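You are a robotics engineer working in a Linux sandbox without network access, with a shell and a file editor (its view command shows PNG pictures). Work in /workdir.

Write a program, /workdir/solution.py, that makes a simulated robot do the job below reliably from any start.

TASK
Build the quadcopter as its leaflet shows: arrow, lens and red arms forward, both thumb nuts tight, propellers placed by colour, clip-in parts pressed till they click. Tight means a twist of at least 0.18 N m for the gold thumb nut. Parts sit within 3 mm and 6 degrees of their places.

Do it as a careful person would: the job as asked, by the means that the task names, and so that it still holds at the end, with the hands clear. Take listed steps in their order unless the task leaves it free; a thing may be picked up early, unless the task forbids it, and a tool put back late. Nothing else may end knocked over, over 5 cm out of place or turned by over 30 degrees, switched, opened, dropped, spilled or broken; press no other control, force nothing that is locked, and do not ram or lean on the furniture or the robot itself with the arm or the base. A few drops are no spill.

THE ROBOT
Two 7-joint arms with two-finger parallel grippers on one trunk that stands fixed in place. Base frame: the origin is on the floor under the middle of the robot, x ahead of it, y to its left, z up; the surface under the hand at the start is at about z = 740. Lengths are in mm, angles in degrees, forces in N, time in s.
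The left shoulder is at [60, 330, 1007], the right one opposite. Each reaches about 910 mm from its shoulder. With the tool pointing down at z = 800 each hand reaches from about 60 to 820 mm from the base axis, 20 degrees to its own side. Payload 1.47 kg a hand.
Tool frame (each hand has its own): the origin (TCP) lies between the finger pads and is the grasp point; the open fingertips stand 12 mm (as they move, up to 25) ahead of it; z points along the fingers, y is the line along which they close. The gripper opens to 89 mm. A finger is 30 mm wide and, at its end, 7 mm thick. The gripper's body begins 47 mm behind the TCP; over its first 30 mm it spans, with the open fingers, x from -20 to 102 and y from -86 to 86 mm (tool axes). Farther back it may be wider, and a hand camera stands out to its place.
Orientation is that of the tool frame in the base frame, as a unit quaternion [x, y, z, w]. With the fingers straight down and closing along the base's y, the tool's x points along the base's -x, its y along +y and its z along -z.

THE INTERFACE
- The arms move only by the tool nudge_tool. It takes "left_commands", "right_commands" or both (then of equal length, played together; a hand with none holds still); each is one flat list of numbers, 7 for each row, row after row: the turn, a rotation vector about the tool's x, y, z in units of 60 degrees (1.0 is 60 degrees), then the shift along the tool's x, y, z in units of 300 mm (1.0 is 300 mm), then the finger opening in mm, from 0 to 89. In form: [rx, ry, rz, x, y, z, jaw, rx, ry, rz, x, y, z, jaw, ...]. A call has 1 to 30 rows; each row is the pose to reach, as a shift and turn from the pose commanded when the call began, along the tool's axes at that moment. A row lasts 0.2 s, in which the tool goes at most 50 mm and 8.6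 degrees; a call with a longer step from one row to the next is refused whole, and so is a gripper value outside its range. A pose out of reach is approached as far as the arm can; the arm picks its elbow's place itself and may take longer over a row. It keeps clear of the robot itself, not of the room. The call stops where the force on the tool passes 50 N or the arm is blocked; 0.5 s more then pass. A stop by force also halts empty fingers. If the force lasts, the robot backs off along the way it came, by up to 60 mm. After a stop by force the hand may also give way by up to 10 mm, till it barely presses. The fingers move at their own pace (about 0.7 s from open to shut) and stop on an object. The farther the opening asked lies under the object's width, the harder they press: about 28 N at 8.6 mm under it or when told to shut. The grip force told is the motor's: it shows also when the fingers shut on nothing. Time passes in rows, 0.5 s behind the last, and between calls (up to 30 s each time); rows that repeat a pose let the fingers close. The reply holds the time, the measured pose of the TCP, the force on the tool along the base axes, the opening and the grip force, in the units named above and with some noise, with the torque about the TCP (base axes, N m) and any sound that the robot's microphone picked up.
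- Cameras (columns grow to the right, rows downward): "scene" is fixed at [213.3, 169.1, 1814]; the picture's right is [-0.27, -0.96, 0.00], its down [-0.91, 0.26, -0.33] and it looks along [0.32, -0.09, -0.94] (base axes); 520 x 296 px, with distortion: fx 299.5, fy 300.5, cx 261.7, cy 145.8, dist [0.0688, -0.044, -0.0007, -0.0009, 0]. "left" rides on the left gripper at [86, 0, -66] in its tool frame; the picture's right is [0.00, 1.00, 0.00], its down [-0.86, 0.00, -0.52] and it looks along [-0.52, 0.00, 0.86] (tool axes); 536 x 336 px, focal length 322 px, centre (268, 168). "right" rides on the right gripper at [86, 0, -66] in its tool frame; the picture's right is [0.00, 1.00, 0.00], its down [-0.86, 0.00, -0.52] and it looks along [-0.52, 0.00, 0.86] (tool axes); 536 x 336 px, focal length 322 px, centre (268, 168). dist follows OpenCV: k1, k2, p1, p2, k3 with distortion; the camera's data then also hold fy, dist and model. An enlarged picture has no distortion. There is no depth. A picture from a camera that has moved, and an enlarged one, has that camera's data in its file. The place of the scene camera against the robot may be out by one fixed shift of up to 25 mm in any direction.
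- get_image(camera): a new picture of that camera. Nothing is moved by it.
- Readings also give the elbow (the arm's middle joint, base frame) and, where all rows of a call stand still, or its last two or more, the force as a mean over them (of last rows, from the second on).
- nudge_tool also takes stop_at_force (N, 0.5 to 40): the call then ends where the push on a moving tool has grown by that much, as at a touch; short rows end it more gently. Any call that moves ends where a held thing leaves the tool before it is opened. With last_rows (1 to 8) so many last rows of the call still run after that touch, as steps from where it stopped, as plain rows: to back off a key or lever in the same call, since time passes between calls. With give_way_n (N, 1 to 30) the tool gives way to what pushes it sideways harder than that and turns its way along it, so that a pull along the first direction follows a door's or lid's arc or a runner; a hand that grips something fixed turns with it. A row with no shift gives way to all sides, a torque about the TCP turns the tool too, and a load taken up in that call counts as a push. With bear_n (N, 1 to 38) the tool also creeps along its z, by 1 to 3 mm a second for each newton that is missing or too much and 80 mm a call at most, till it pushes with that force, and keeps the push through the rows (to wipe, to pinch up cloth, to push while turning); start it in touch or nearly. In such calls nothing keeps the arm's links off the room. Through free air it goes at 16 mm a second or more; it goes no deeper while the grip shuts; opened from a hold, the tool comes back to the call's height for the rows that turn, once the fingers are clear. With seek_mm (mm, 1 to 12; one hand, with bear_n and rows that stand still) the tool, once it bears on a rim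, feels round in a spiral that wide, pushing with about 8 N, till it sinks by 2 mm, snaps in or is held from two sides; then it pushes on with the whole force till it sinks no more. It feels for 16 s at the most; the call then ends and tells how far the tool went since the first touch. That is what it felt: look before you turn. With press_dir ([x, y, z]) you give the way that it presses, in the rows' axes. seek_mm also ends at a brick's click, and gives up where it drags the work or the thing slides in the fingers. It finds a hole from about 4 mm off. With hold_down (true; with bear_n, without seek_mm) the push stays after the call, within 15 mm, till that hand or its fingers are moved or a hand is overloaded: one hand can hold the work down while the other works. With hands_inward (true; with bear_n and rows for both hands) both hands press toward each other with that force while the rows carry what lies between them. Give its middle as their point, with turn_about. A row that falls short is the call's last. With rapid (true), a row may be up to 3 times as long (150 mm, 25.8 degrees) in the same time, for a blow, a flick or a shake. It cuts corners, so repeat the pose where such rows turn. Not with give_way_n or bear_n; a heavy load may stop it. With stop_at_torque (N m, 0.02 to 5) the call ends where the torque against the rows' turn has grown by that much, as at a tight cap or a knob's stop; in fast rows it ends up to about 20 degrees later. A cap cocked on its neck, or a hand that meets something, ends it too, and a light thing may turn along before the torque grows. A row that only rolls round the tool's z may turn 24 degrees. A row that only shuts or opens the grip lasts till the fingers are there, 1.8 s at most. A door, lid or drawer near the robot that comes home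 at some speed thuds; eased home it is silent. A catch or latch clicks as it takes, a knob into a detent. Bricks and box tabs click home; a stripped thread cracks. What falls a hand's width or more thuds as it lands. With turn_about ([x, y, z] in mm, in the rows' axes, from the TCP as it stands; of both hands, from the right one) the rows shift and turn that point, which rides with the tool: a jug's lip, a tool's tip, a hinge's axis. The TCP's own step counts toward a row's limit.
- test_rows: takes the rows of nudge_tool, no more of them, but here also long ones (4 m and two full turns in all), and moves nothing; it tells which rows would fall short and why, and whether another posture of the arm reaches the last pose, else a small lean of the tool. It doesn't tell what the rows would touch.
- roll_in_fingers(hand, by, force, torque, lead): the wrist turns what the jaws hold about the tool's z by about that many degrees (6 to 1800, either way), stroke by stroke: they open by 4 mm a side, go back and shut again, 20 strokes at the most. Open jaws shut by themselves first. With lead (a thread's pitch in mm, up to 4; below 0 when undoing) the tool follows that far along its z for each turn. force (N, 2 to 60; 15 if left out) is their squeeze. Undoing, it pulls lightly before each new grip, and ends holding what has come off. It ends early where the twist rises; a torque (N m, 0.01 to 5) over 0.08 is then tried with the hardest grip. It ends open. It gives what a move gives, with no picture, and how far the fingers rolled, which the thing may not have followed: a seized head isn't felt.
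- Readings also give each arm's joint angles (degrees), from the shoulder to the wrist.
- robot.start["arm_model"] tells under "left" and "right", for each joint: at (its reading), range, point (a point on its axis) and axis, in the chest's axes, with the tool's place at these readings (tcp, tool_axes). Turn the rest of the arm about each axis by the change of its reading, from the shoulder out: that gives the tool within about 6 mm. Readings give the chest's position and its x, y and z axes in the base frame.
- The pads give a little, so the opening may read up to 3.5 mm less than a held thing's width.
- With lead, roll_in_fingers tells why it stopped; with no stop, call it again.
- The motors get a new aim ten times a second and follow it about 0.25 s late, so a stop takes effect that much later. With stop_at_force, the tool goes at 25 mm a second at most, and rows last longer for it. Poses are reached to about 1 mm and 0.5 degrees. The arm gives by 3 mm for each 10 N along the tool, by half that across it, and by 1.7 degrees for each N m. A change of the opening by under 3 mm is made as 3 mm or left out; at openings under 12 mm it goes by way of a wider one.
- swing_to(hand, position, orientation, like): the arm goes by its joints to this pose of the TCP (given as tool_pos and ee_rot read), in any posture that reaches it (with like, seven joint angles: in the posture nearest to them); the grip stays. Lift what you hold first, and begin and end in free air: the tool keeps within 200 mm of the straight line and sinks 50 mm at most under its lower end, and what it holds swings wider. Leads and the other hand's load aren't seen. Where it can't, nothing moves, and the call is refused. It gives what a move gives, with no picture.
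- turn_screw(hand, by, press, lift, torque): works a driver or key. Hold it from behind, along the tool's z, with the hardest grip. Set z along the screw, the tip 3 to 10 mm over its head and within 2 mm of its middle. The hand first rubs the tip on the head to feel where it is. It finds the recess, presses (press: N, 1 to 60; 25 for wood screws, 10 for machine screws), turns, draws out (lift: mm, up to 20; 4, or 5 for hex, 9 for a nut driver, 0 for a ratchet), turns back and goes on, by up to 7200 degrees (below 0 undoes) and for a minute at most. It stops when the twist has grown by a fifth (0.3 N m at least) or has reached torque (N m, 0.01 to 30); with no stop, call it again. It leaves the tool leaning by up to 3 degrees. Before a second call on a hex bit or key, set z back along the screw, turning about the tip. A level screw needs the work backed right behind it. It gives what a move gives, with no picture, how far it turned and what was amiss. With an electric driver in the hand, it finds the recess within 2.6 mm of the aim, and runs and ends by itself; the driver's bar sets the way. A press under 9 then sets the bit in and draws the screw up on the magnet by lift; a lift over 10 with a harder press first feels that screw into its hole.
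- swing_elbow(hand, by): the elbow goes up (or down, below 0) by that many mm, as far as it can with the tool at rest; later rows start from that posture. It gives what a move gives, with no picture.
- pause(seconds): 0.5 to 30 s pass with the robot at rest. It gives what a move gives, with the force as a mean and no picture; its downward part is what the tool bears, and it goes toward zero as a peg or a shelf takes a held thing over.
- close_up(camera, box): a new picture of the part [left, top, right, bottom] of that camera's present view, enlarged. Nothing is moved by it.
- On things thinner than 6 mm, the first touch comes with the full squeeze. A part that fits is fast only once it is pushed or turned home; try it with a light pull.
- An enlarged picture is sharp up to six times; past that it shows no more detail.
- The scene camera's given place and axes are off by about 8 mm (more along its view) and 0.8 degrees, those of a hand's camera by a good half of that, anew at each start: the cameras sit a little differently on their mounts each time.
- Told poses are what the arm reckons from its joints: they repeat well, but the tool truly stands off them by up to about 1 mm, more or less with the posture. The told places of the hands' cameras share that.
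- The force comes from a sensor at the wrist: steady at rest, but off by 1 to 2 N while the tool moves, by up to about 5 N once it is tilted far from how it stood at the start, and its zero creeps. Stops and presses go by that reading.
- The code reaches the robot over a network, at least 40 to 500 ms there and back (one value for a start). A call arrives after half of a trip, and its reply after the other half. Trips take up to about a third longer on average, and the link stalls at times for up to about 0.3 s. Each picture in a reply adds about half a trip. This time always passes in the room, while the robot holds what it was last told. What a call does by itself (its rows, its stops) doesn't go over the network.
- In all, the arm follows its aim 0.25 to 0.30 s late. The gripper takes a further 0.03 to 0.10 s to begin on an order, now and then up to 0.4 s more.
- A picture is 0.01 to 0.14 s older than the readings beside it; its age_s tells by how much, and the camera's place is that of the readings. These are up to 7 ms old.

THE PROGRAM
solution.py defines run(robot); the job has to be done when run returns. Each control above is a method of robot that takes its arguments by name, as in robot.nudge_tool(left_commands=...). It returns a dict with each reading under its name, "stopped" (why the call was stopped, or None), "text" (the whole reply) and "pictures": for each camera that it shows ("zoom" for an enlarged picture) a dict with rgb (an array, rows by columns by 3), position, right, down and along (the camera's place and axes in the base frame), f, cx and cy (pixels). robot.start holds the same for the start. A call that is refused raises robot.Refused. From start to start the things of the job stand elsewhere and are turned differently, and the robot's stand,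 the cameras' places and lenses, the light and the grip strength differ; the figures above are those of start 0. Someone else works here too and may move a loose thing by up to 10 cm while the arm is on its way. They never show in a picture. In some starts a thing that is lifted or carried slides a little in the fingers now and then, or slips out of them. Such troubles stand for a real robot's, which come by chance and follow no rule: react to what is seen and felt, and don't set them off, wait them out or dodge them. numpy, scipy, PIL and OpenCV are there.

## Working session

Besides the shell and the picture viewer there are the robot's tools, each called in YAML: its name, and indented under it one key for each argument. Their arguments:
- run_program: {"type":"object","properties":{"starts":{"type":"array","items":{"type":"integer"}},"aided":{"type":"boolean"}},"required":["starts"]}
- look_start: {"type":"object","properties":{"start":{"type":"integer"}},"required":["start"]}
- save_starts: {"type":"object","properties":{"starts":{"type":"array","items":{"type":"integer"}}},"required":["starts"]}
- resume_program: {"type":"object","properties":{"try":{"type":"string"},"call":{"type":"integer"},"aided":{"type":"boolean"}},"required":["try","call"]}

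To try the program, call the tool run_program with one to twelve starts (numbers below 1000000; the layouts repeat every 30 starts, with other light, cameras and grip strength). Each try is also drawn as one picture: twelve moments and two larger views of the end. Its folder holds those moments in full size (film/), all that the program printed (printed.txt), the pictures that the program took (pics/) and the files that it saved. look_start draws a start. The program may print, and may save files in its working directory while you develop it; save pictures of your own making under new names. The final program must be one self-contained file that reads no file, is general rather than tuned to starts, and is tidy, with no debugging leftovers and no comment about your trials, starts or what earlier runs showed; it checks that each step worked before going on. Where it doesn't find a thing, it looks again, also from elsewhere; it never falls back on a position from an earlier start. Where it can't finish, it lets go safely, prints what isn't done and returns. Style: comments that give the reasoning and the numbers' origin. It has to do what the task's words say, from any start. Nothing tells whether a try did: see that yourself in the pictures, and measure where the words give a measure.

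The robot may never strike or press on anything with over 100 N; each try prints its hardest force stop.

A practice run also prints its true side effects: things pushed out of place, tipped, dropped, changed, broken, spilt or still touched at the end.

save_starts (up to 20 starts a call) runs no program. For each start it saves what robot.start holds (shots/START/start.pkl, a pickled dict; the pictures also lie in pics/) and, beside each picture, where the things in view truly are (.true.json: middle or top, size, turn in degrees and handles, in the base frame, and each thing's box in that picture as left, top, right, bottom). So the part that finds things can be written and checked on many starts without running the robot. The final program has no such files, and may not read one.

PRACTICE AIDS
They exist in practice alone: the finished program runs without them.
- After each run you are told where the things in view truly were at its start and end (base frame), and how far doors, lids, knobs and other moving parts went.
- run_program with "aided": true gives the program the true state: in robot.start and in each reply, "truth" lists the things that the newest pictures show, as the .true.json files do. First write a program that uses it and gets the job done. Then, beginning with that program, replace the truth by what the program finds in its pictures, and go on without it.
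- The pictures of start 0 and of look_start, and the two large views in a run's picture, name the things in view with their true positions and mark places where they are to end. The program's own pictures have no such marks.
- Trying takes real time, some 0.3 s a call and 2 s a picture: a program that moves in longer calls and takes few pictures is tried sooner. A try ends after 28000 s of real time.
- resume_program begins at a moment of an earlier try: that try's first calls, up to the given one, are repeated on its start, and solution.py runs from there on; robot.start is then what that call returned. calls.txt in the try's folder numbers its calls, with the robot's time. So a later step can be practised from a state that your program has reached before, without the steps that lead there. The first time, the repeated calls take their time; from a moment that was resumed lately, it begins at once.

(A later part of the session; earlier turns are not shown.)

```bash
cd /workdir && cat src/g_handling.py src/e_bench.py
```

```text
# ---------------------------------------------------------------------------
# Moving about, looking and handling
# ---------------------------------------------------------------------------
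EMPTY = 0.7  # fingers shut on nothing read less than this; on a blade, the thinnest thing, they read 1.5


class Load:
    """A thing in the fingers: its pose in the tool frame, and the pinch by which it is held."""

    def __init__(self, thing, T, pinch, opening):
        self.thing, self.T, self.pinch, self.opening = thing, T, pinch, opening
        self.share = 0.0  # how well it fitted in the last picture
        self.astray = False  # whether it may sit quite otherwise than it is thought to


class Worker:
    def __init__(self, robot):
        self.rig, self.bench = Rig(robot), Bench()
        self.planner = Planner(self.rig, self.bench)
        self.ready = False  # whether the cameras are calibrated and the bench is surveyed
        self.attempt = 0  # how often the present action has gone wrong

    # -- moving about --

    def carried(self, hand):
        bodies = [(whole_hand(round(max(hand.opening, hand.jaw))), np.eye(4))]
        return bodies + ([(hand.load.thing.kind.shape, hand.load.T)] if hand.load else [])

    def mind_load(self, hand):
        """Tells from the opening whether the load is still held as it was taken."""
        load = hand.load
        if load and hand.opening < EMPTY:
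            hand.load = None
            raise Trouble(f"the {load.thing.kind.name} slipped out of the fingers")
        if load and not load.astray and abs(hand.opening - load.opening) > 3.5:
            load.astray = True
            raise Trouble(f"the {load.thing.kind.name} has turned over between the fingers")

    def height(self, hand, T):
        return min(lowest(shape, T @ local) for shape, local in self.carried(hand)) - self.bench.level

    def slide(self, hand, T, slow=False):
        """A straight move that has to arrive; slow ones end at a touch."""
        reply = hand.follow([T], mm=12, stop_at_force=6) if slow else hand.follow([T], mm=30)
        if reply["stopped"] or gap(hand.tool, T)[0] > 3:
            raise Trouble(f"the {hand.name} hand didn't get where it was sent")

    def rise(self, hand):
        if self.height(hand, hand.tool) < CLEAR - 15:
            high = self.planner.above(hand, hand.tool, self.carried(hand))
            inward = unit((hand.shoulder - hand.tool[:3, 3]) * (1, 1, 0))
            hand.follow([high[0] if high else pose(CLEAR * (Z + 0.3 * inward)) @ hand.tool], mm=35)

    def swings_clear(self, hand, start, end):
        bodies = self.carried(hand)
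        low = min(CLEAR - 20, self.height(hand, hand.arm.forward(start)[0]) - 5)
        for share in np.linspace(0, 1, 13)[1:-1]:
            T = hand.arm.forward(start + (end - start) * share)[0]
            if self.height(hand, T) < low or any(room(shape, T @ local, self.bench.leaflets) < 5 for shape, local in bodies):
                return False
        return True

    def swing(self, hand, T, joints):
        """By the joints to a pose in free air: at once, or else by way of a high pose near the robot."""
        between = []
        for share in (0.5, 0, 1):
            bearing = hand.arm.bearing(hand.tool) * (1 - share) + hand.arm.bearing(T) * share
            roll = np.clip(hand.roll(hand.tool) * (1 - share) + hand.roll(T) * share, -150, 150)
            between.append(tool_at(hand.shoulder + carry(turn(Z, bearing), (460, 0, 10)), bearing + roll))
        for route in ([], between[:1], between[1:]):
            stops = [(P, hand.arm.posture(P)) for P in route] + [(T, joints)]
            postures = [hand.joints] + [posture for _, posture in stops]
            if all(self.swings_clear(hand, a, b) for a, b in zip(postures, postures[1:])):
                try:
                    for P, posture in stops:
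                        if hand.swing_to(P, posture)["stopped"]:
                            raise Trouble(f"the {hand.name} arm was stopped on its way")
                    return
                except self.rig.robot.Refused:
                    continue
        raise Trouble(f"the {hand.name} arm found no way")

    def travel(self, hand, T, alone=True):
        """Brings the tool to T through free air, having sent the other hand aside."""
        if alone:
            self.park(self.rig.other(hand))
        hand.parked = False
        high = self.planner.above(hand, T, self.carried(hand))
        if high is None:
            raise Trouble(f"a pose is out of the {hand.name} hand's reach")
        self.rise(hand)
        self.swing(hand, *high)
        self.mind_load(hand)
        if self.height(hand, T) < CLEAR - 1 or hand.jaw and abs(hand.opening - hand.jaw) > 3:
            self.slide(hand, T)

    def park(self, hand):
        if not hand.parked:
            self.travel(hand, tool_at((330, hand.side * 590, 1000), hand.side * 45), alone=False)
            hand.parked = True

    # -- looking --

    def viewpoints(self, hand, target, wishes):
        """For each wished (distance, roll, pitch) of the camera, the nearest pose that the hand can take."""
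        # Each new attempt looks from other sides, in case glare or a shadow was to blame.
        bodies, poses, aside = self.carried(hand), [], (0, 25, -25)[self.attempt % 3]
        changes = sorted(((d, r, p) for d in (0, 50, 110) for r in range(-180, 180, 30) for p in (0, -12, 12, 25)),
                         key=lambda c: c[0] / 2 + abs(c[1]) / 2 + abs(c[2]))
        for distance, roll, pitch in wishes:
            for d, r, p in changes:
                T = viewpoint(target, distance + d, heading(target - hand.shoulder) + roll + aside + r, pitch + p)
                if (self.height(hand, T) > CLEAR - 1 and all(gap(T, other)[1] > 20 for other in poses)
                        and self.planner.above(hand, T, bodies)):
                    poses.append(T)
                    break
        return poses

    def picture_of(self, hand, points, *subjects):
        picture = hand.picture(points)
        picture.blockers = self.bench.hiders(*subjects)
        if hand.load and hand.load.thing not in subjects:
            picture.hands.append((hand.load.thing.kind.shape, picture.tool @ hand.load.T))
        return picture

    def views(self, hand, thing, wishes, margin=12):
        points = np.vstack([carry(thing.T, thing.kind.shape.points) + margin * v for v in (X, -X, Y, -Y)])
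        pictures = []
        for T in self.viewpoints(hand, thing.middle, wishes):
            self.travel(hand, T)
            pictures.append(self.picture_of(hand, points, thing))
        if not pictures:
            raise Trouble(f"the {hand.name} camera can't get near the {thing.kind.name}")
        return pictures

    def nearest_hand(self, point):
        return min(self.rig.hands, key=lambda hand: norm(point - hand.shoulder) - 120 * (not hand.parked))

    def overview(self, spots, distance=430):
        """Pictures from straight above these spots."""
        pictures = {hand: [] for hand in self.rig.hands}
        for x, y in spots:
            target = np.array([x, y, self.bench.level])
            hand = self.rig.left if y > 0 else self.rig.right
            for T in self.viewpoints(hand, target, [(distance, -heading(target - hand.shoulder), 0)]):
                self.travel(hand, T)
                pictures[hand].append(hand.picture())
        return pictures

    def locate(self, thing, hand):
        """A close look at a loose thing from two sides. Forgets it where it isn't there."""
        kind, bench = thing.kind, self.bench
        distance = 175 + 0.5 * kind.shape.radius
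        pictures = self.views(hand, thing, [(distance, -45, 22), (distance, 45, 38)])
        fit = fit_pose(kind.shape, thing.T, pictures, stiffness(6, 5), (5, 3, 1.5, 1))
        if fit.share < 0.65 or len(kind.rests) > 1 and kind not in ARMS:
            floor, perched = max(bench.floor(thing.middle), lowest(kind.shape, thing.T) - 3), bench.perched(thing)
            other = bench.seek(kind, pictures, thing.middle, 25, floor, bench.masked(pictures[0], kind, perched, thing), perched)
            fit = other if other and other.merit > fit.merit else fit
        if kind in PROPELLERS:
            over = turned_about(np.eye(4), Z * BLADE_LEVEL, turn(X, 180))
            twins = [fit_pose(kind.shape, T, pictures, stiffness(6, 5), (2, 1.5, 1)) for T in (fit.T, fit.T @ over)]
            fit = max(twins, key=lambda twin: twin.merit)
        if fit.share < 0.42 or fit.matched < 3 * kind.shape.radius:
            if not thing.seen:
                bench.duds.append((kind, thing.middle))
            bench.things.remove(thing)
            raise Trouble(f"the {kind.name} isn't where it was seen")
        thing.T, thing.seen = fit.T, True
        return pictures

    # -- handling --

    def close_on(self, hand, thing, grasp):
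        """Shuts the fingers, which draws the part to their middle."""
        pinch = grasp.pinch
        hand.set_jaw(0)
        if not pinch.width - 4.5 < hand.opening < pinch.width + 4.5 or hand.opening < EMPTY:
            return False
        T = inv(hand.tool) @ thing.T
        middle, across = carry(T, pinch.middle), T[:3, :3] @ pinch.across
        T = shift(y=-middle[1]) @ turned_about(T, middle, swing(across, Y * np.sign(across[1])))
        hand.load = Load(thing, T, pinch, hand.opening)
        return True

    def check_load(self, hand, picture=None):
        """Measures how the held part sits in the fingers; it may have slid or turned between the pads."""
        load, shape = hand.load, hand.load.thing.kind.shape
        self.mind_load(hand)
        picture = picture or hand.picture(carry(hand.tool @ load.T, shape.points))
        picture.blockers = self.bench.hiders(load.thing)
        # The pads leave a part free along x and z and about y, and hold it in the other ways.
        prior = stiffness((1.2, 2.5, 1.2), (1.2, 0.5, 1.2), load.pinch.middle, load.T[:3, :3]) / (1 if load.pinch.firm else 9)
        fit = near = fit_pose(shape, picture.tool @ load.T, [picture], prior, (2.5, 1.5, 1, 0.7))
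        # One picture tells depth poorly, so a part is taken to have slid far only where that fits much better.
        if fit.share < max(0.5, 0.7 * load.share):
            middle = carry(load.T, load.pinch.middle)
            for x, z, angle in itertools.product((0, -5, 5), (0, -4, 4), (0, -14, 14)):
                T = picture.tool @ shift(x, 0, z) @ turned_about(load.T, middle, turn(Y, angle))
                other = fit_pose(shape, T, [picture], prior / 4, (4, 2.5, 1.5, 0.7))
                fit = other if other.merit > max(fit.merit, 1.5 * near.merit) else fit
        if fit.share > 0.35:
            load.T, load.share = inv(picture.tool) @ fit.T, fit.share
        return fit.share > 0.35

    def grip(self, pick, pictures, alone=True):
        """Makes a planned grasp, after a last look from just before it."""
        hand, thing, grasp, shape = pick.hand, pick.thing, pick.grasp, pick.thing.kind.shape
        hand.jaw = grasp.opening(pick.spare)
        self.travel(hand, thing.T @ pick.T @ shift(z=-APPROACH), alone)
        picture = self.picture_of(hand, carry(thing.T, shape.points), thing)
        fit = fit_pose(shape, thing.T, [picture], stiffness(2, 1.5) if pictures else stiffness(0.5, 1), (3, 2, 1, 0.7))
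        if fit.share > 0.33 and pictures:
            fit = fit_pose(shape, fit.T, pictures + [picture], stiffness(3, 3), (4, 2, 1, 0.7))
        if fit.share < 0.33:
            raise Trouble(f"the {thing.kind.name} no longer lies as it did")
        thing.T = fit.T
        if thing.kind is HUB:
            self.bench.move_hub(fit.T)
        goal = thing.T @ pick.T
        hand.follow([goal @ shift(z=-APPROACH + 8), goal], mm=10, stop_at_force=5)
        if gap(hand.tool, goal)[0] > 2.5 or not self.close_on(hand, thing, grasp):
            self.planner.failed.append(goal)
            self.let_go(hand, hand.opening if hand.jaw == 0 else grasp.pinch.width)
            raise Trouble(f"the fingers didn't close on the {thing.kind.name} as they should")

    def take(self, pick, pictures):
        hand, thing = pick.hand, pick.thing
        self.grip(pick, pictures)
        perched, down = self.bench.perched(thing), hand.tool
        self.bench.things.remove(thing)
        # Straight up at first, off any peg.
        lifted = shift(z=22) @ down
        if hand.arm.posture(lifted) is not None:
            hand.follow([lifted], mm=8, stop_at_force=30)
            self.mind_load(hand)
        if perched and not self.bench.fit_core([self.picture_of(hand, None)], 3):
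            hand.follow([down], mm=8, stop_at_force=5)
            self.bench.things.append(thing)
            self.let_go(hand, hand.opening)
            raise Trouble(f"the quadcopter comes up with the {thing.kind.name}")
        self.rise(hand)
        if not self.check_load(hand):
            raise Trouble(f"the {thing.kind.name} doesn't sit in the fingers as it should")

    def let_go(self, hand, width):
        """Opens a little, then draws back along the fingers."""
        hand.set_jaw(width + 9)
        hand.load = None
        hand.follow([hand.tool @ shift(z=-30), hand.tool @ shift(z=-APPROACH)], mm=15)

    def put_down(self, hand, T):
        """Lowers the held thing until it touches down at T, and leaves it there."""
        load = hand.load
        goal = T @ inv(load.T)
        self.travel(hand, shift(z=60) @ goal)
        hand.follow([shift(z=-6) @ goal], mm=8, stop_at_force=3.5)
        load.thing.T = hand.tool @ load.T
        self.mind_load(hand)
        if lowest(load.thing.kind.shape, load.thing.T) - self.bench.level > 12 and not load.astray:
            load.astray = True
            self.bench.kept_free.append(load.thing.body)
            raise Trouble(f"something lies where the {load.thing.kind.name} was to be put down")
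        self.bench.things.append(load.thing)
        self.let_go(hand, hand.opening)

    def lay_aside(self, hand, step=None):
        load, tool = hand.load, inv(hand.load.T)
        # If the part can't be laid in any of its rests, it is set down as it hangs from the fingers.
        for rests in (load.thing.kind.rests, [-tool[:3, 2]]):
            T = self.planner.rest_for(hand, load.thing, tool, load.pinch.width, rests, step)
            if T is not None:
                return self.put_down(hand, T)
        raise Trouble(f"there is no place to put the {load.thing.kind.name} down")

    def hand_over(self, giver, step):
        """The other hand takes the part from another side; returns that hand."""
        load, taker = giver.load, self.rig.other(giver)
        thing, shape = load.thing, load.thing.kind.shape
        # The part never sits just as planned; if need be, less room between the hands will do.
        situation = giver, thing, inv(load.T), load.pinch.width, step
        meeting = self.planner.meeting(*situation) or self.planner.meeting(*situation, gap=0.5)
        if meeting is None:
            raise Trouble(f"the {thing.kind.name} can't be handed over")
        _, grasp, T = meeting
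        self.travel(giver, T @ inv(load.T))
        self.check_load(giver)
        thing.T = giver.tool @ load.T
        taker.jaw = grasp.opening(6)
        self.travel(taker, thing.T @ grasp.T @ shift(z=-APPROACH - 60), alone=False)
        self.slide(taker, thing.T @ grasp.T @ shift(z=-30))
        picture = taker.picture(carry(thing.T, shape.points))
        picture.hands.append((fingers(round(giver.opening)), giver.tool))
        fit = fit_pose(shape, thing.T, [picture], stiffness(2, 1.2), (3, 2, 1, 0.7))
        thing.T = fit.T if fit.share > 0.35 else thing.T
        taker.follow([thing.T @ grasp.T @ shift(z=-18), thing.T @ grasp.T], mm=6, stop_at_force=3)
        taken = gap(taker.tool, thing.T @ grasp.T)[0] < 3 and self.close_on(taker, thing, grasp)
        leaver = giver if taken else taker
        self.let_go(leaver, load.pinch.width if taken else grasp.pinch.width)
        leaver.follow([leaver.tool @ shift(z=-60)])
        self.park(leaver)
        if not taken or not self.check_load(taker):
            raise Trouble(f"handing the {thing.kind.name} over went wrong")
        return taker


# ---------------------------------------------------------------------------
# What is known about the bench
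# ---------------------------------------------------------------------------
ROOT, MOTOR = (-52, 0, 0), (50, 0, 0)  # on an arm: the middle between its two holes, and its motor's axis
PERCHES = (14, 26, 38, 50)  # heights at which a part may lie on the quadcopter, to within a fit's reach


class Thing:
    def __init__(self, kind, T):
        self.kind, self.T = kind, T
        self.step = None  # by which it was mounted
        # Its pose in the hub's frame once it is mounted: as the leaflet has it, and as last measured.
        self.home = self.seat = np.eye(4) if kind is HUB else None
        self.fast = False  # whether it is known to be home: clicked, tight, or down on its seat
        self.rolled = 0.0  # degrees by which a nut has been turned
        self.seen = self.laid = False  # whether it has been seen from near, and laid down by a hand

    @property
    def middle(self):
        return carry(self.T, self.kind.shape.middle)

    @property
    def body(self):
        return self.kind.shape, self.T

    @property
    def anchor(self):
        """The point by which it is held on its seat."""
        return np.array(ROOT if self.kind in ARMS else (0, 0, 0), float)


class Bench:
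    def __init__(self):
        self.level = TABLE
        self.things, self.leaflets = [], []
        self.kept_free = []  # (shape, pose) of places where nothing is to be put down
        self.assembled = None, []
        self.duds = []  # (kind, place) of what looked like a part from afar but not from near

    def all_of(self, kind):
        return [thing for thing in self.things if thing.kind is kind]

    def loose(self, kind):
        return [thing for thing in self.all_of(kind) if thing.seat is None]

    @property
    def hub(self):
        return self.all_of(HUB)[0]

    def built(self):
        return [thing for thing in self.things if thing.seat is not None]

    def mounted(self, step):
        return next((thing for thing in self.things if thing.step is step), None)

    def core(self):
        """The hub and what can't turn on it, as one kind, and the things that it is made of."""
        things = [thing for thing in self.built() if thing.kind not in ARMS + PROPELLERS + [NUT]]
        if things != self.assembled[1]:
            solids = [(colour, carry(thing.seat, points)) for thing in things for colour, points in thing.kind.shape.solids]
            self.assembled = Kind("quadcopter", solids, "teal", 1, [Z], 1), things
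        return self.assembled

    def move_hub(self, T):
        for thing in self.built():
            thing.T = T @ thing.seat

    def perched(self, thing):
        """Whether a loose part lies on the quadcopter or against it."""
        return thing.seat is None and room(*thing.body, [other.body for other in self.built()]) < 3

    def neighbours(self, thing):
        """The loose parts within a hand's width of this one, nearest first."""
        gaps = {other: room(*thing.body, [other.body], 70) for kind in PARTS for other in self.loose(kind) if other is not thing}
        return sorted((other for other in gaps if gaps[other] < 70), key=gaps.get)

    def bodies(self, *but):
        return [thing.body for thing in self.things if thing not in but] + self.leaflets

    def hiders(self, *but):
        """What may hide a part. Boards lie under the parts, and leaflets behind them."""
        return [thing.body for thing in self.things if thing not in but and thing.kind not in BOARDS]

    def room(self, shape, T, *but, enough=8.0):
        return room(shape, T, self.bodies(*but), min(enough, lowest(shape, T) - self.level))

    def floor(self, spot):
        """The height of the bench or board at that spot."""
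        under = [thing.kind.shape.clearance(carry(inv(thing.T), [(spot[0], spot[1], self.level + 4)]))[0]
                 for thing in self.things if thing.kind in BOARDS]
        return self.level + (8 if min(under, default=1) < 0 else 0)

    def find_leaflets(self, pictures):
        """A leaflet stands on its front edge and leans back by a third of its height."""
        self.leaflets = []
        for picture in pictures:
            pixels = np.dstack(np.meshgrid(*map(np.arange, picture.size)))
            places = picture.on_level(pixels, self.level)
            # They stand behind the work, farther off than the middle of any board.
            mask = ((picture.likeness("paper") > 0.5) & (places[..., 0] > 760)).astype(np.uint8)
            mask = cv2.morphologyEx(mask, cv2.MORPH_CLOSE, np.ones((5, 5), np.uint8))
            for patch in patches(cv2.morphologyEx(mask, cv2.MORPH_OPEN, np.ones((5, 5), np.uint8))):
                x, y, _ = places[patch[:, 1], patch[:, 0]].T
                if len(patch) > 4000 and np.ptp(x) > 100:
                    front = np.percentile(x, 0.5)
                    # Its foot is made up of the leaning face and, seen from aside, the lower edge of
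                    # a side wall. Taking either for the other makes the leaflet too wide.
                    eye, foot = picture.camera[:3, 3], x < front + 30
                    share = (front + (eye[2] - self.level) / 3.3 - eye[0]) / (x + (eye[2] - self.level) / 3.3 - eye[0])
                    spans = y[foot], (eye[1] + (y - eye[1]) * share)[foot]
                    sides = max(span.min() for span in spans), min(span.max() for span in spans)
                    wedge = [(front + back, side, self.level + up) for side in sides
                             for back, up in ((0, 0), (85, 280), (250, 0), (250, 280))]
                    self.leaflets.append((Shape([("paper", wedge)]), np.eye(4)))

    def masked(self, picture, kind, perched, *but):
        """The pixels that known things account for. A part perched on the quadcopter hides some of that."""
        built = self.built() if perched else []
        known = self.bodies() if kind in BOARDS else self.hiders(*but, *built) + self.leaflets
        alike = cover(picture, [thing.body for thing in built], 2, [kind.key])
        return cover(picture, picture.hands, 10) | cover(picture, known, 2) | alike

    def seek(self, kind, pictures, spot, radius, floor, hidden, perched):
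        """The best fit of a kind round a spot, at that floor or perched on the quadcopter; or None."""
        pixel = pictures[0].project(spot)[0]
        places = [(spot, floor)] + [(pictures[0].on_level(pixel, self.level + up + 15), self.level + up) for up in PERCHES * perched]
        fits = [recognise(kind, pictures, place, radius, height, hidden, kind.rests) for place, height in places]
        return max(filter(None, fits), key=lambda fit: fit.merit, default=None)

    def take_stock(self, pictures, kinds, together=True, perched=False):
        """Seeks all that is missing of these kinds. Pictures agree only once the cameras are calibrated."""
        for kind in kinds:
            tried, fits = [], []
            while len(self.all_of(kind)) < kind.count:
                for picture in pictures:
                    picture.blockers = self.hiders()
                for picture in pictures:
                    hidden = self.masked(picture, kind, perched)
                    for spot in spots_of(kind, picture, hidden, self.level + 4):
                        done = any(norm(spot - old) < (3 if seen is picture else 12 * good) for old, seen, good in tried)
                        on_bench = BENCH_EDGE < spot[0] < 1000 and abs(spot[1]) < 680
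                        if done or not on_bench or perched and norm(spot - self.hub.middle) > 200:
                            continue
                        views = [picture] + [other for other in pictures
                                             if together and other is not picture and other.shows(other.project(spot)[0], 5)]
                        fit = self.seek(kind, views, spot, max(20, 0.8 * kind.shape.radius), self.floor(spot), hidden, perched)
                        tried.append((spot, picture, bool(fit and fit.share > 0.7)))
                        # The two boards differ by no more than 10 mm in width.
                        if fit and kind in BOARDS and any(fit_pose(other.shape, fit.T, views, stiffness(1, 5), (7, 4, 2, 1)).merit
                                                          > fit.merit for other in BOARDS if other is not kind):
                            continue
                        fits.append(fit)
                fits = [fit for fit in fits if fit and self.believable(kind, fit)]
                if not fits:
                    break
                self.add(kind, max(fits, key=lambda fit: fit.merit))

    def missing(self):
        return [kind for kind in PARTS if len(self.all_of(kind)) < kind.count]

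    def fit_core(self, pictures, mm, least=100):
        """Finds the hub by all that is fixed on it. It stands flat on the bench: only its place and heading are open."""
        kind, things = self.core()
        for picture in pictures:
            picture.blockers = self.hiders(*things)
        T = pose((*self.hub.T[:2, 3], self.level)) @ turn(Z, heading(self.hub.T[:3, 0]))
        fit = fit_pose(kind.shape, T, pictures, stiffness((0.25, 0.25, mm), (mm, mm, 0.8)), (2 * mm, mm, 1, 0.7))
        found = fit.share > 0.35 and fit.matched > least
        if found:
            self.move_hub(fit.T)
        return found

    def fit_mounted(self, thing, pictures):
        """Measures one built part by itself: the top plate has 0.5 mm of play, and an arm 3 degrees."""
        for picture in pictures:
            picture.blockers = self.hiders(thing)
        turns, mm = (2, 1.5) if thing.kind in ARMS else (0.6, 0.7)
        prior = stiffness((0.3, 0.3, turns), (mm, mm, 0.3), thing.anchor)
        fit = fit_pose(thing.kind.shape, thing.T, pictures, prior, (4 * mm, 2 * mm, 1, 0.7))
        if fit.share > 0.35 and thing.kind is HUB:
            self.move_hub(fit.T)
        elif fit.share > 0.35:
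            thing.T, thing.seat = fit.T, inv(self.hub.T) @ fit.T
        return fit.share > 0.35

    def refresh(self, pictures):
        """Forgets the loose things that no longer lie as they did, and finds the hub if that has moved."""
        def showing(thing):
            near = sorted(pictures, key=lambda picture: norm(picture.project(thing.middle)[0] - picture.centre))
            return [picture for picture in near[:3] if picture.shows(picture.project(thing.middle)[0], 5)]

        views = self.all_of(HUB) and showing(self.hub)
        if views and not self.fit_core(views, 3):
            views[0].blockers, kind = [], self.core()[0]
            fit = recognise(kind, views[:1], self.hub.middle, 130, self.level, cover(views[0], views[0].hands, 10), [Z])
            if fit and fit.share > 0.35:
                self.move_hub(fit.T)
                self.fit_core(showing(self.hub), 3)
        for thing in [thing for kind in PARTS for thing in self.loose(kind) if not self.perched(thing)]:
            views = showing(thing)
            for picture in views:
                picture.blockers = self.hiders(thing)
            if views and fit_pose(thing.kind.shape, thing.T, views, stiffness(3, 2), (3, 2, 1)).share < 0.45:
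                self.things.remove(thing)

    def believable(self, kind, fit):
        middle = carry(fit.T, kind.shape.middle)
        rivals = [thing for thing in self.things if (thing.kind in BOARDS) == (kind in BOARDS)]
        return (fit.share > 0.4 and fit.matched > 2.5 * kind.shape.radius
                and -20 < lowest(kind.shape, fit.T) - self.level < 70
                and all(norm(middle - thing.middle) > 12 for thing in rivals if thing.kind is not HUB)
                and all(other is not kind or norm(middle - place) > 15 for other, place in self.duds)
                and room(kind.shape, fit.T, [thing.body for thing in rivals]) > -3.5)

    def add(self, kind, fit):
        T = fit.T
        if kind in BOARDS:
            # A board lies flat, and its outline alone doesn't tell its ends apart: the rails and
            # the mast's holder are at the end away from the robot.
            T = pose((*T[:2, 3], self.level)) @ turn(Z, (heading(T[:3, 0]) + 90) % 180 - 90)
        self.things.append(Thing(kind, T))
        self.things[-1].fit = fit
```

```bash
cd /workdir && cat src/b_parts.py src/d_motion.py
```

```text
# ---------------------------------------------------------------------------
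# The kit. All measures were taken from enlarged pictures of its parts. Each part's z points up
# and its y forward when it is in place, and its origin lies in its underside.
# ---------------------------------------------------------------------------
def disc(diameter, z, x=0.0, y=0.0):
    """A hole's mouth, as a flat mark."""
    return "hole", prism(circle(diameter, x, y, 12), z, z + 0.02)


def level(outline, z):
    return [(x, y, z) for x, y in outline]


def hub_solids():
    plate = [prism(outline, 8.6, 12) for outline in (
        rectangle(79.8, 60), rectangle(59.7, 131.7, corner=4), rectangle(37.7, 204.6, 0, 2.5, 4))]
    plate += [carry(turn(Z, a), prism(rectangle(29.7, 137.6, corner=4), 8.6, 12)) for a in (45, -45)]
    pins = [carry(turn(Z, a), prism(circle(5, r, 0, 8), 12, 29)) for a in (45, 135, 225, 315) for r in (37.5, 58.5)]
    studs = [prism(circle(6, 0, y, 8), 12, 48.5) for y in (-56, 56)]
    return ([("black", solid) for solid in plate] + [("steel", solid) for solid in pins + studs]
            + walls(36.55, 36.55, 1.85, 12, 17.3) + walls(32.7, 28.5, 2.95, 12, 21.5, 90)
            + [("teal", prism(circle(17.7, 0, -87), 12, 33.2)), disc(8.3, 33.2, 0, -87),
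               ("white", prism([(-8.3, 25.8), (8.3, 25.8), (0, 44.5)], 12, 12.8)),
               ("foot", prism(rectangle(14, 186), 0, 8.6))])


def arm_solids(colour):
    """x runs outward; the holes at -62.5 and -41.5 go on the pins, the motor stands at 50."""
    beam = prism([(-34.6, -9), (-34.6, 9)], 15, 34) + prism([(38, -9), (38, 9)], 22.6, 34)
    dots = [("copper", carry(shift(50) @ turn(Z, a), prism(circle(3.9, 8.85, 0, 10), 52.4, 52.42))) for a in range(0, 360, 60)]
    return [(colour, prism(rectangle(35.2, 21.9, -52.2, 0, 2), 12.1, 34)), (colour, beam),
            (colour, prism(circle(31.6, 50), 23.5, 34)), ("foot", prism(rectangle(8, 10, 51), 0, 23.5)),
            ("steel", prism(circle(26, 50), 34, 37.6)), ("black", prism(circle(27.4, 50), 37.6, 48.9)),
            ("pale", prism(circle(27.4, 50), 48.9, 49.7) + level(circle(22.7, 50), 52.4)),
            ("steel", prism(circle(5, 50, 0, 8), 52.4, 62)), disc(5.7, 34, -62.5), disc(5.7, 34, -41.5)] + dots


BLADE_LEVEL = 5.25  # 2 mm under the middle of a propeller's hub, which alone tells its top from its underside


def propeller_solids(colour, hand):
    """The blades lie along x; hand is the sense of their pitch."""
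    stations = [(7, 6.6, 4), (13, 9.2, 4.6), (20, 16.1, 6.3), (28, 18.5, 5.5), (40, 16.4, 3.6), (58, 11.1, 1.6),
                (76, 5.9, 0.7)]  # radius, chord, rise across the chord
    cuts = [[(r, u * chord / 2, BLADE_LEVEL + hand * u * rise / 2 + v / 2) for u in (-1, 1) for v in (-1, 1)]
            for r, chord, rise in stations]
    blades = [(colour, carry(turn(Z, a), cuts[i] + cuts[i + 1])) for a in (0, 180) for i in range(len(cuts) - 1)]
    return [(colour, bevelled(circle(15.6), 0, 14.5, 0.3)), disc(5.2, 14.5), disc(5.2, -0.02)] + blades


def plate_solids():
    corners = [(45.9, 43.5), (44.2, 47), (17.3, 66.8), (14.3, 67.8)]
    outline = [(a * x, b * y) for a in (-1, 1) for b in (-1, 1) for x, y in corners]
    return [("black", prism(outline, 0, 3))] + walls(41.05, 74.9, 3.1, 3, 14)


def controller_solids():
    return [("dark", bevelled(rectangle(32, 32, corner=3), 0, 16, 1)),
            ("white", prism([(-9.2, 0.9), (9.2, 0.9), (0, 13.1)], 16, 16.02)),
            ("white", prism(rectangle(6.2, 9, 0, -3.6), 16, 16.02))]


def battery_solids():
    def piece(width, height, y0, y1):
        return carry(shift(z=13) @ turn(X, -90), prism(rectangle(width, height, corner=2), y0, y1))
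    return [("gold", piece(34.3, 26.4, -27, 27)), ("black", piece(33.7, 26, 27, 33.8)),
            ("black", piece(33.7, 26, -33.8, -27))]


def camera_solids():
    lens = carry(shift(z=20.5) @ turn(X, -90), prism(circle(13.8), 10, 20.8))
    return [("blue", bevelled(rectangle(25.7, 21.7, corner=2), 0, 30.2, 1)), ("black", lens)]


def nut_solids():
    return [("gold", prism(circle(25.7), 12, 21.7)), ("gold", prism(circle(15.9), 0.2, 12)),
            disc(6.6, 21.7), disc(6.6, 0.18)]


def mast_solids():
    return [("black", prism(circle(7.5, sides=12), 1, 71) + level(circle(5.5, sides=12), 0)),
            ("black", level(circle(7.5, sides=12), 66.6) + level(circle(15.2, sides=12), 71.1)),
            ("black", prism(circle(43.6), 71.1, 81.4) + level(circle(37.7), 84.4))]


def arm_board_solids():
    """With the block for the arms' roots and two rails for the top plate."""
    return [("wood", prism(rectangle(330, 170, corner=4), 0, 8)), ("wood", prism(rectangle(216, 42, -49, -51), 8, 20)),
            ("wood", prism(rectangle(86, 10, 111, 35), 8, 18)), ("wood", prism(rectangle(86, 10, 111, -35), 8, 18))]


def propeller_board_solids():
    """With four pegs on spacers and a holder for the mast."""
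    solids = [("wood", prism(rectangle(330, 180, corner=4), 0, 8)), ("wood", prism(circle(24, 130, -60, 12), 8, 28))]
    for x in (-140, -90, -40, 10):
        solids += [("wood", prism(circle(14, x, 0, 8), 8, 14)), ("steel", prism(circle(4, x, 0, 6), 14, 25))]
    return solids


class Pinch:
    """A place where the fingers can take a part.

    middle and half give the box of the part that lies between the pads, across the line along
    which they close. cost ranks the pinches of a part; only a firm one can press the part home.
    """

    def __init__(self, middle, across, width, half, cost=0.0, firm=True):
        self.middle, self.across, self.width = np.array(middle, float), unit(across), width
        self.half, self.cost, self.firm = np.array(half, float), cost, firm


class Kind:
    """A kind of part.

    key: the colour by which it is first noticed. rests: the part's directions that can point up
    when it lies still, the usual one first. folds: how many turns about z look the same (0 for a
    round part).
    """

    def __init__(self, name, solids, key, count, rests, folds, pinches=()):
        self.name, self.shape, self.key, self.count = name, Shape(solids), key, count
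        self.rests, self.folds, self.pinches = [unit(up) for up in rests], folds, pinches


def all_round(z, width, half, cost=0.0, firm=True):
    return [Pinch((0, 0, z), carry(turn(Z, a), Y), width, (0, 0, half), cost, firm) for a in range(0, 180, 15)]


HUB_PINCHES = [Pinch((0, 0, 10.3), X, 80, (0, 15, 1.7)), Pinch((0, -84, 10.3), X, 37.7, (0, 15, 1.7), 2),
               Pinch((0, 86, 10.3), X, 37.7, (0, 15, 1.7), 2)]
PLATE_PINCHES = ([Pinch((0, y, 9), X, 41, (0, 15, 5), abs(y) / 25) for y in (0, -14, 14, -28, 28)]
                 + [Pinch((x, 0, 9), Y, 75, (8, 0, 5), 0.5 + abs(x) / 25) for x in (0, -13, 13)]
                 + [Pinch((0, y, 1.5), Z, 3, (12, 8, 0), 2, False) for y in (-58, 58)])
ARM_PINCHES = ([Pinch((x, 0, 27), Y, 18, (15, 0, 6), cost) for x, cost in ((-16, 0), (0, 0.3), (16, 0.6))]
               + [Pinch((-52, 0, 25), Y, 22, (15, 0, 9), 0.8), Pinch((-52, 0, 23), Z, 22, (15, 9, 0), 1, False),
                  Pinch((0, 0, 26), Z, 16.5, (15, 9, 0), 1, False), Pinch((50, 0, 28.7), Y, 31.6, (0, 0, 5), 1.5, False)])
# A blade is taken by its faces only: held edge to edge it would flip over between the pads.
PROPELLER_PINCHES = ([Pinch((0, 0, 7.3), Y, 15.6, (0, 0, 7)), Pinch((0, 0, 7.3), Z, 14.5, (6, 6, 0), 1, False)]
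                     + [Pinch((x, 0, BLADE_LEVEL), Z, 5, (12, 6, 0), 2, False) for x in (-45, 45)]
                     + all_round(14, 15.6, 0.5, 2, False)[2::2])
BATTERY_PINCHES = ([Pinch((0, y, 17), X, 34.3, (0, 12, 7), abs(y) / 20) for y in (0, -12, 12, -24, 24)]
                   + [Pinch((0, 0, 17), Y, 67.6, (12, 0, 7), 0.6), Pinch((0, 0, 13), Z, 26.4, (14, 20, 0), 1, False)])
NUT_PINCHES = all_round(16.9, 25.7, 4.8) + all_round(5.5, 15.9, 5.3, 0.5, False)
CAMERA_PINCHES = [Pinch((0, 0, 21), X, 25.7, (0, 9, 8)), Pinch((0, 5, 20.5), Y, 31.7, (6, 0, 6), 1.5),
                  Pinch((0, 0, 15.1), Z, 30.2, (10, 9, 0), 1, False)]
MAST_PINCHES = all_round(76.3, 43.6, 5) + all_round(40, 7.5, 15, 1, False)
CONTROLLER_PINCHES = [Pinch((0, 0, 11), X, 32, (0, 13, 4)), Pinch((0, 0, 11), Y, 32, (13, 0, 4)),
                      Pinch((0, 0, 8), Z, 16, (13, 13, 0), 1, False)]

ARM_BOARD = Kind("arm board", arm_board_solids(), "wood", 1, [Z], 2)
PROPELLER_BOARD = Kind("propeller board", propeller_board_solids(), "wood", 1, [Z], 2)
HUB = Kind("hub plate", hub_solids(), "teal", 1, [Z], 1, HUB_PINCHES)
PLATE = Kind("top plate", plate_solids(), "teal", 1, [Z], 2, PLATE_PINCHES)
RED_ARM = Kind("red arm", arm_solids("red"), "red", 2, [Z, Y, -Y], 1, ARM_PINCHES)
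WHITE_ARM = Kind("white arm", arm_solids("white"), "white", 2, [Z, Y, -Y], 1, ARM_PINCHES)
ORANGE = Kind("orange propeller", propeller_solids("orange", -1), "orange", 2, [Z, Y, -Z], 2, PROPELLER_PINCHES)
GREEN = Kind("green propeller", propeller_solids("green", 1), "green", 2, [Z, Y, -Z], 2, PROPELLER_PINCHES)
BATTERY = Kind("battery", battery_solids(), "gold", 1, [Z, X], 2, BATTERY_PINCHES)
NUT = Kind("thumb nut", nut_solids(), "gold", 2, [Z, -Z, X], 0, NUT_PINCHES)
CAMERA = Kind("nose camera", camera_solids(), "blue", 1, [Z, X, -X, Y, -Y, -Z], 1, CAMERA_PINCHES)
MAST = Kind("GPS mast", mast_solids(), "black", 1, [X, (1, 0, 0.25), -Z], 0, MAST_PINCHES)
CONTROLLER = Kind("flight controller", controller_solids(), "white", 1, [Z], 1, CONTROLLER_PINCHES)
PROPELLERS, ARMS = [ORANGE, GREEN], [RED_ARM, WHITE_ARM]
# Large things come first, so that their pixels are not taken for small ones.
PARTS = [HUB, PLATE, RED_ARM, WHITE_ARM, ORANGE, GREEN, BATTERY, NUT, CAMERA, MAST, CONTROLLER]
BOARDS = [ARM_BOARD, PROPELLER_BOARD]


# ---------------------------------------------------------------------------
# The hand, in the tool frame
# ---------------------------------------------------------------------------
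LENS = pose((86.4, 0, -66.1), Rotation.from_matrix([[0, -0.8559, -0.5171], [1, 0, 0], [0, -0.5171, 0.8559]]).as_matrix())


def tip_reach(opening):
    """How far the fingertips stand ahead of the TCP; felt by touching the bench."""
    return float(np.interp(opening, [0, 20, 35, 50, 70, 89], [24.6, 25, 24.3, 22.5, 18.2, 12]))


def finger_solids(opening):
    """Pad, its backing and the links of both fingers."""
    tip, half = tip_reach(opening), opening / 2
    elbow = np.interp(opening, [0, 20, 89], [56, 62, 88]), np.interp(opening, [0, 20, 89], [-38, -42, -68])
    solids = []
    for s in (-1, 1):
        solids += [prism(rectangle(30, 7, 0, s * (half + 3.5)), tip - 40, tip),
                   prism(rectangle(18, 6.5, 0, s * (half + 10.2)), tip - 40, tip - 8),
                   prism(rectangle(30, 17, 0, s * (half + 8.5)), tip - 54, tip - 39),
                   [(x, s * y, z) for x in (-11, 11) for y, z in (
                       (half + 17, tip - 42), (half + 5, tip - 50), elbow, (50, -88))]]
    return [("black", solid) for solid in solids]


def hand_solids(opening):
    """The fingers, the gripper's body with its plug, the camera on its stalk, and the wrist."""
    body = level(rectangle(44, 106), -46) + level(rectangle(76, 100), -155)
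    stalk = prism(rectangle(36, 30, 88), -92, -50) + level(rectangle(10, 12, 35), -140)
    return finger_solids(opening) + [("body", solid) for solid in (
        body, stalk, prism(rectangle(30, 32, -42), -118, -82), prism(circle(100, sides=8), -290, -155))]


@functools.lru_cache(maxsize=None)
def fingers(opening):
    return Shape(finger_solids(opening))


@functools.lru_cache(maxsize=None)
def whole_hand(opening):
    return Shape(hand_solids(opening))


# ---------------------------------------------------------------------------
# The arms
# ---------------------------------------------------------------------------
TABLE = 740.0
BENCH_EDGE = 215.0  # x of the bench top's near edge
DOWN = pose(R=np.diag([1.0, -1, -1]))  # fingers down, the camera on the side of +x


class Trouble(Exception):
    """A step went wrong in a way that a fresh look and another try may mend."""


def tool_at(p, yaw, along=-Z):
    """A tool pose: first set fingers down with the camera toward yaw, then leaned to point along."""
    return pose(p) @ swing(-Z, along) @ turn(Z, yaw) @ DOWN


def yaw_of(T):
    return heading((swing(T[:3, 2], -Z) @ T)[:3, 0])


class Linkage:
    """An arm's joints, for telling beforehand which poses it reaches and in what posture."""

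    def __init__(self, model, chest):
        self.at, self.range = np.array(model["at"]), np.array(model["range"])
        self.points, self.axes = carry(chest, model["point"]), unit(model["axis"]) @ chest[:3, :3].T
        self.tool = chest @ pose(model["tcp"], Rotation.from_matrix(np.array(model["tool_axes"]).T).as_matrix())
        self.shoulder, self.sense = self.points[0], np.sign(self.axes[0, 2])

    def forward(self, joints):
        """The tool's pose, and its turn and shift for a radian of each joint."""
        R, p, axes, points = np.eye(3), np.zeros(3), [], []
        for angle, point, axis in zip(np.radians(joints - self.at), self.points, self.axes):
            axes.append(R @ axis)
            points.append(R @ point + p)
            R = R @ cv2.Rodrigues(axis * angle)[0]
            p = points[-1] - R @ point
        T = pose(p, R) @ self.tool
        return T, np.hstack([axes, np.cross(axes, T[:3, 3] - np.array(points))]).T

    def roll(self, T):
        """Nearly the last joint's angle: how far the camera is turned from facing away from the shoulder."""
        return wrap(yaw_of(T) - self.bearing(T))

    def bearing(self, T):
        return heading(carry(T, (0, 0, -250)) - self.shoulder)

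    def span(self, T):
        """How far out from the shoulder the wrist stands."""
        return norm((carry(T, (0, 0, -250)) - self.shoulder)[:2])

    def posture(self, T):
        """Joint angles that reach T with the elbow up and some room to spare, or None."""
        wrist = carry(T, (0, 0, -250)) - self.shoulder
        if norm(wrist) > 725:  # upper arm, forearm and the wrist's offset, all in line
            return None
        wish = np.array([self.sense * self.bearing(T), 20, 0, 100, 0, 80, -self.sense * self.roll(T)])
        freedom = np.array([3, 10, 1, 10, 2, 10, 10.0])  # the third and fifth joints are to stay near 0
        joints, scale = wish.copy(), np.r_[np.full(3, 200.0), np.ones(3)]
        for step in range(25):
            now, J = self.forward(joints)
            miss = scale * np.r_[twist(T @ inv(now))[:3], T[:3, 3] - now[:3, 3]]
            if norm(miss) < 0.5:
                spare = np.minimum(joints - self.range[:, 0], self.range[:, 1] - joints).min()
                # The arm is straight when the fourth joint is at about 23 degrees.
                return joints if spare > 6 and joints[3] > 30 else None
            J = scale[:, None] * J * freedom
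            back = np.radians(wish - joints) / freedom * (0.3 if step < 8 else 0)
            move = np.degrees(freedom * (back + J.T @ np.linalg.solve(J @ J.T + 400 * np.eye(6), miss - J @ back)))
            joints += move * min(1, 30 / np.abs(move).max())
        return None


class Hand:
    """One arm with its camera, and the latest readings of both."""

    def __init__(self, rig, name):
        self.rig, self.name = rig, name
        start = rig.robot.start
        self.side = 1 if name == "left" else -1
        self.arm = Linkage(start["arm_model"][name], pose(start["chest position"], np.array(start["chest axes"]).T))
        self.shoulder, self.roll = self.arm.shoulder, self.arm.roll
        self.correction, self.grey = np.eye(4), np.full(3, 135.0)
        self.bias = np.zeros(3)
        self.note(start)
        # The readings of the TCP stand off the told place of the camera by a fixed shift.
        self.bias = np.array(start["pictures"][name]["position"]) - (self.tool @ LENS)[:3, 3]
        self.note(start)
        self.jaw, self.load, self.parked = 89.0, None, False

    def note(self, reply):
        turned = Rotation.from_quat(reply[self.name + "_ee_rot"]).as_matrix()
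        self.tool = pose(np.array(reply[self.name + "_tool_pos"]) + self.bias, turned)
        self.force = np.array(reply[self.name + "_ft_force"])
        self.opening = reply[self.name + "_opening"]
        self.joints = np.array(reply[self.name + "_joint angles"])

    def line(self, A, B, mm=48.0, degrees=8.3):
        """Poses from A to B. The wrist rolls the way that doesn't pass its end stop."""
        lean = [twist(swing(-Z, T[:3, 2]))[:3] for T in (A, B)]
        spin = wrap(yaw_of(B) - yaw_of(A))
        if abs(spin) > 25:
            spin = self.roll(B) - self.roll(A) + wrap(self.arm.bearing(B) - self.arm.bearing(A))
        count = int(max(norm(B[:3, 3] - A[:3, 3]) / mm, np.hypot(spin, np.degrees(norm(lean[1] - lean[0]))) / degrees)) + 1
        while True:
            poses = [untwist(np.r_[lean[0] + (lean[1] - lean[0]) * s, A[:3, 3] + (B[:3, 3] - A[:3, 3]) * s])
                     @ turn(Z, yaw_of(A) + spin * s) @ DOWN for s in np.linspace(0, 1, count + 1)]
            if all(gap(a, b)[1] <= degrees for a, b in zip(poses, poses[1:])):
                return poses[1:]
            count += 1

    def rows(self, poses, jaw=None):
        steps = [twist(inv(self.tool) @ T) for T in poses]
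        return [float(x) for v in steps for x in (*np.degrees(v[:3]) / 60, *v[3:] / 300, self.jaw if jaw is None else jaw)]

    def nudge(self, poses, **options):
        return self.rig.call("nudge_tool", **{self.name + "_commands": self.rows(poses)}, **options)

    def follow(self, goals, mm=48.0, **options):
        """Goes through the goals in straight lines; ends early where the robot stops a call."""
        poses = [T for A, B in zip([self.tool] + goals, goals) for T in self.line(A, B, mm)]
        while True:
            # A call's rows are counted from its first pose, so it can't hold half a turn.
            count = next((i for i, T in enumerate(poses[:30]) if gap(self.tool, T)[1] > 165), 30)
            reply, poses = self.nudge(poses[:count], **options), poses[count:]
            if reply["stopped"] or not poses:
                return reply

    def swing_to(self, T, joints):
        quaternion = Rotation.from_matrix(T[:3, :3]).as_quat()
        return self.rig.call("swing_to", hand=self.name, position=(T[:3, 3] - self.bias).tolist(),
                             orientation=quaternion.tolist(), like=joints.tolist())

    def set_jaw(self, jaw):
        self.jaw = float(np.clip(jaw, 0, 89))
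        return self.nudge([self.tool])

    def picture(self, points=None, margin=10):
        """A picture, enlarged round these points if they leave room for that."""
        size = self.rig.size
        box = None
        if points is not None:
            local = carry(inv(self.tool @ LENS @ self.correction), points)
            pixels = local[:, :2] / local[:, 2:] * self.rig.focal[self.name] + size / 2
            pad = margin * self.rig.focal[self.name] / local[:, 2].min()
            low, high = np.maximum(pixels.min(0) - pad, 0), np.minimum(pixels.max(0) + pad, size)
            half = max(((high - low) / size).max(), 1 / 5) * size / 2
            middle = np.clip((low + high) / 2, half, size - half)
            if half[0] < 0.45 * size[0]:
                box = [int(v) for v in (*(middle - half), *(middle + half))]
        if box:
            data = self.rig.call("close_up", camera=self.name, box=box)["pictures"]["zoom"]
        else:
            data = self.rig.call("get_image", camera=self.name)["pictures"][self.name]
        picture = Picture(data, self.correction, self.grey)
        picture.hands = [(fingers(round(self.opening)), picture.tool)]
        return picture


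def viewpoint(target, distance, yaw, pitch):
    """The tool pose whose camera faces the target from that far, pitch degrees off straight down."""
    along = carry(turn(Z, yaw) @ turn(Y, pitch), -Z)
    T = turn(Z, yaw) @ turn(Y, pitch - angle_between(LENS[:3, 2], Z)) @ DOWN
    return pose(np.asarray(target) - along * distance - carry(T, LENS[:3, 3])) @ T


class Rig:
    """The robot with its two hands."""

    def __init__(self, robot):
        self.robot, self.time = robot, 0.0
        self.clicks = 0  # how many clips hold: one snaps as it takes, and pops if it comes out again
        pictures = robot.start["pictures"]
        self.size = np.array(pictures["left"]["rgb"].shape[1::-1])
        self.focal = {name: pictures[name]["f"] for name in ("left", "right")}
        self.hands = self.left, self.right = Hand(self, "left"), Hand(self, "right")

    def other(self, hand):
        return self.right if hand is self.left else self.left

    def call(self, control, **arguments):
        reply = getattr(self.robot, control)(**arguments)
        for line in reply["text"].splitlines():
            if line.startswith("heard"):
                self.clicks += line.count("snap") - line.count("pop")
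        if "left_tool_pos" in reply:
            self.time = reply["time"]
            for hand in self.hands:
                hand.note(reply)
        return reply


def calibrate(pictures, kind, T):
    """Finds how the camera truly sits on its mount from several pictures of one still thing.

    Each picture gives the thing's pose before the camera; only the right correction makes them
    all agree on one pose in the room. Returns the correction, that pose, and how many pictures served.
    """
    correction = np.eye(4)
    mount = stiffness(0.6, (4, 4, 6))  # the stated errors of a hand's camera
    for reaches in ((8, 5, 3, 1.5), (2, 1), (1, 0.7)):
        views = []
        for picture in pictures:
            picture.camera = picture.told @ correction
            fit = fit_pose(kind.shape, T, [picture], stiffness(5, 15), reaches)
            if fit.share < 0.6:
                # Until the correction is known, the thing may show 20 mm from where it is expected.
                found = recognise(kind, [picture], T[:3, 3], 40, TABLE, cover(picture, picture.hands, 10), [Z])
                found = found and fit_pose(kind.shape, found.T, [picture], stiffness(5, 15), (6, 3, 1.5, 1))
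                fit = found if found and found.merit > fit.merit else fit
            if fit.share > 0.35:
                # The arm's own reckoning is off by some 0.4 mm and 0.07 degrees from pose to pose.
                spread = np.linalg.inv(fit.information + stiffness(5, 15)) + np.linalg.inv(stiffness(0.07, 0.4))
                views.append((picture.told, inv(picture.camera) @ fit.T, np.linalg.cholesky(np.linalg.inv(spread)).T))

        def misfit(v):
            moved, place = untwist(v[:6]), T @ untwist(v[6:])
            flat = np.r_[place[:2, 2] / np.radians(0.15), (place[2, 3] - TABLE) / 1.5]
            return np.concatenate([root @ twist(inv(told @ moved @ seen) @ place) for told, seen, root in views]
                                  + [np.sqrt(mount) @ v[:6], flat])

        result = least_squares(misfit, np.r_[twist(correction), np.zeros(6)], loss="soft_l1", f_scale=2, x_scale="jac")
        correction, T = untwist(result.x[:6]), T @ untwist(result.x[6:])
    for picture in pictures:
        picture.camera = picture.told @ correction
    return correction, T, len(views)
```

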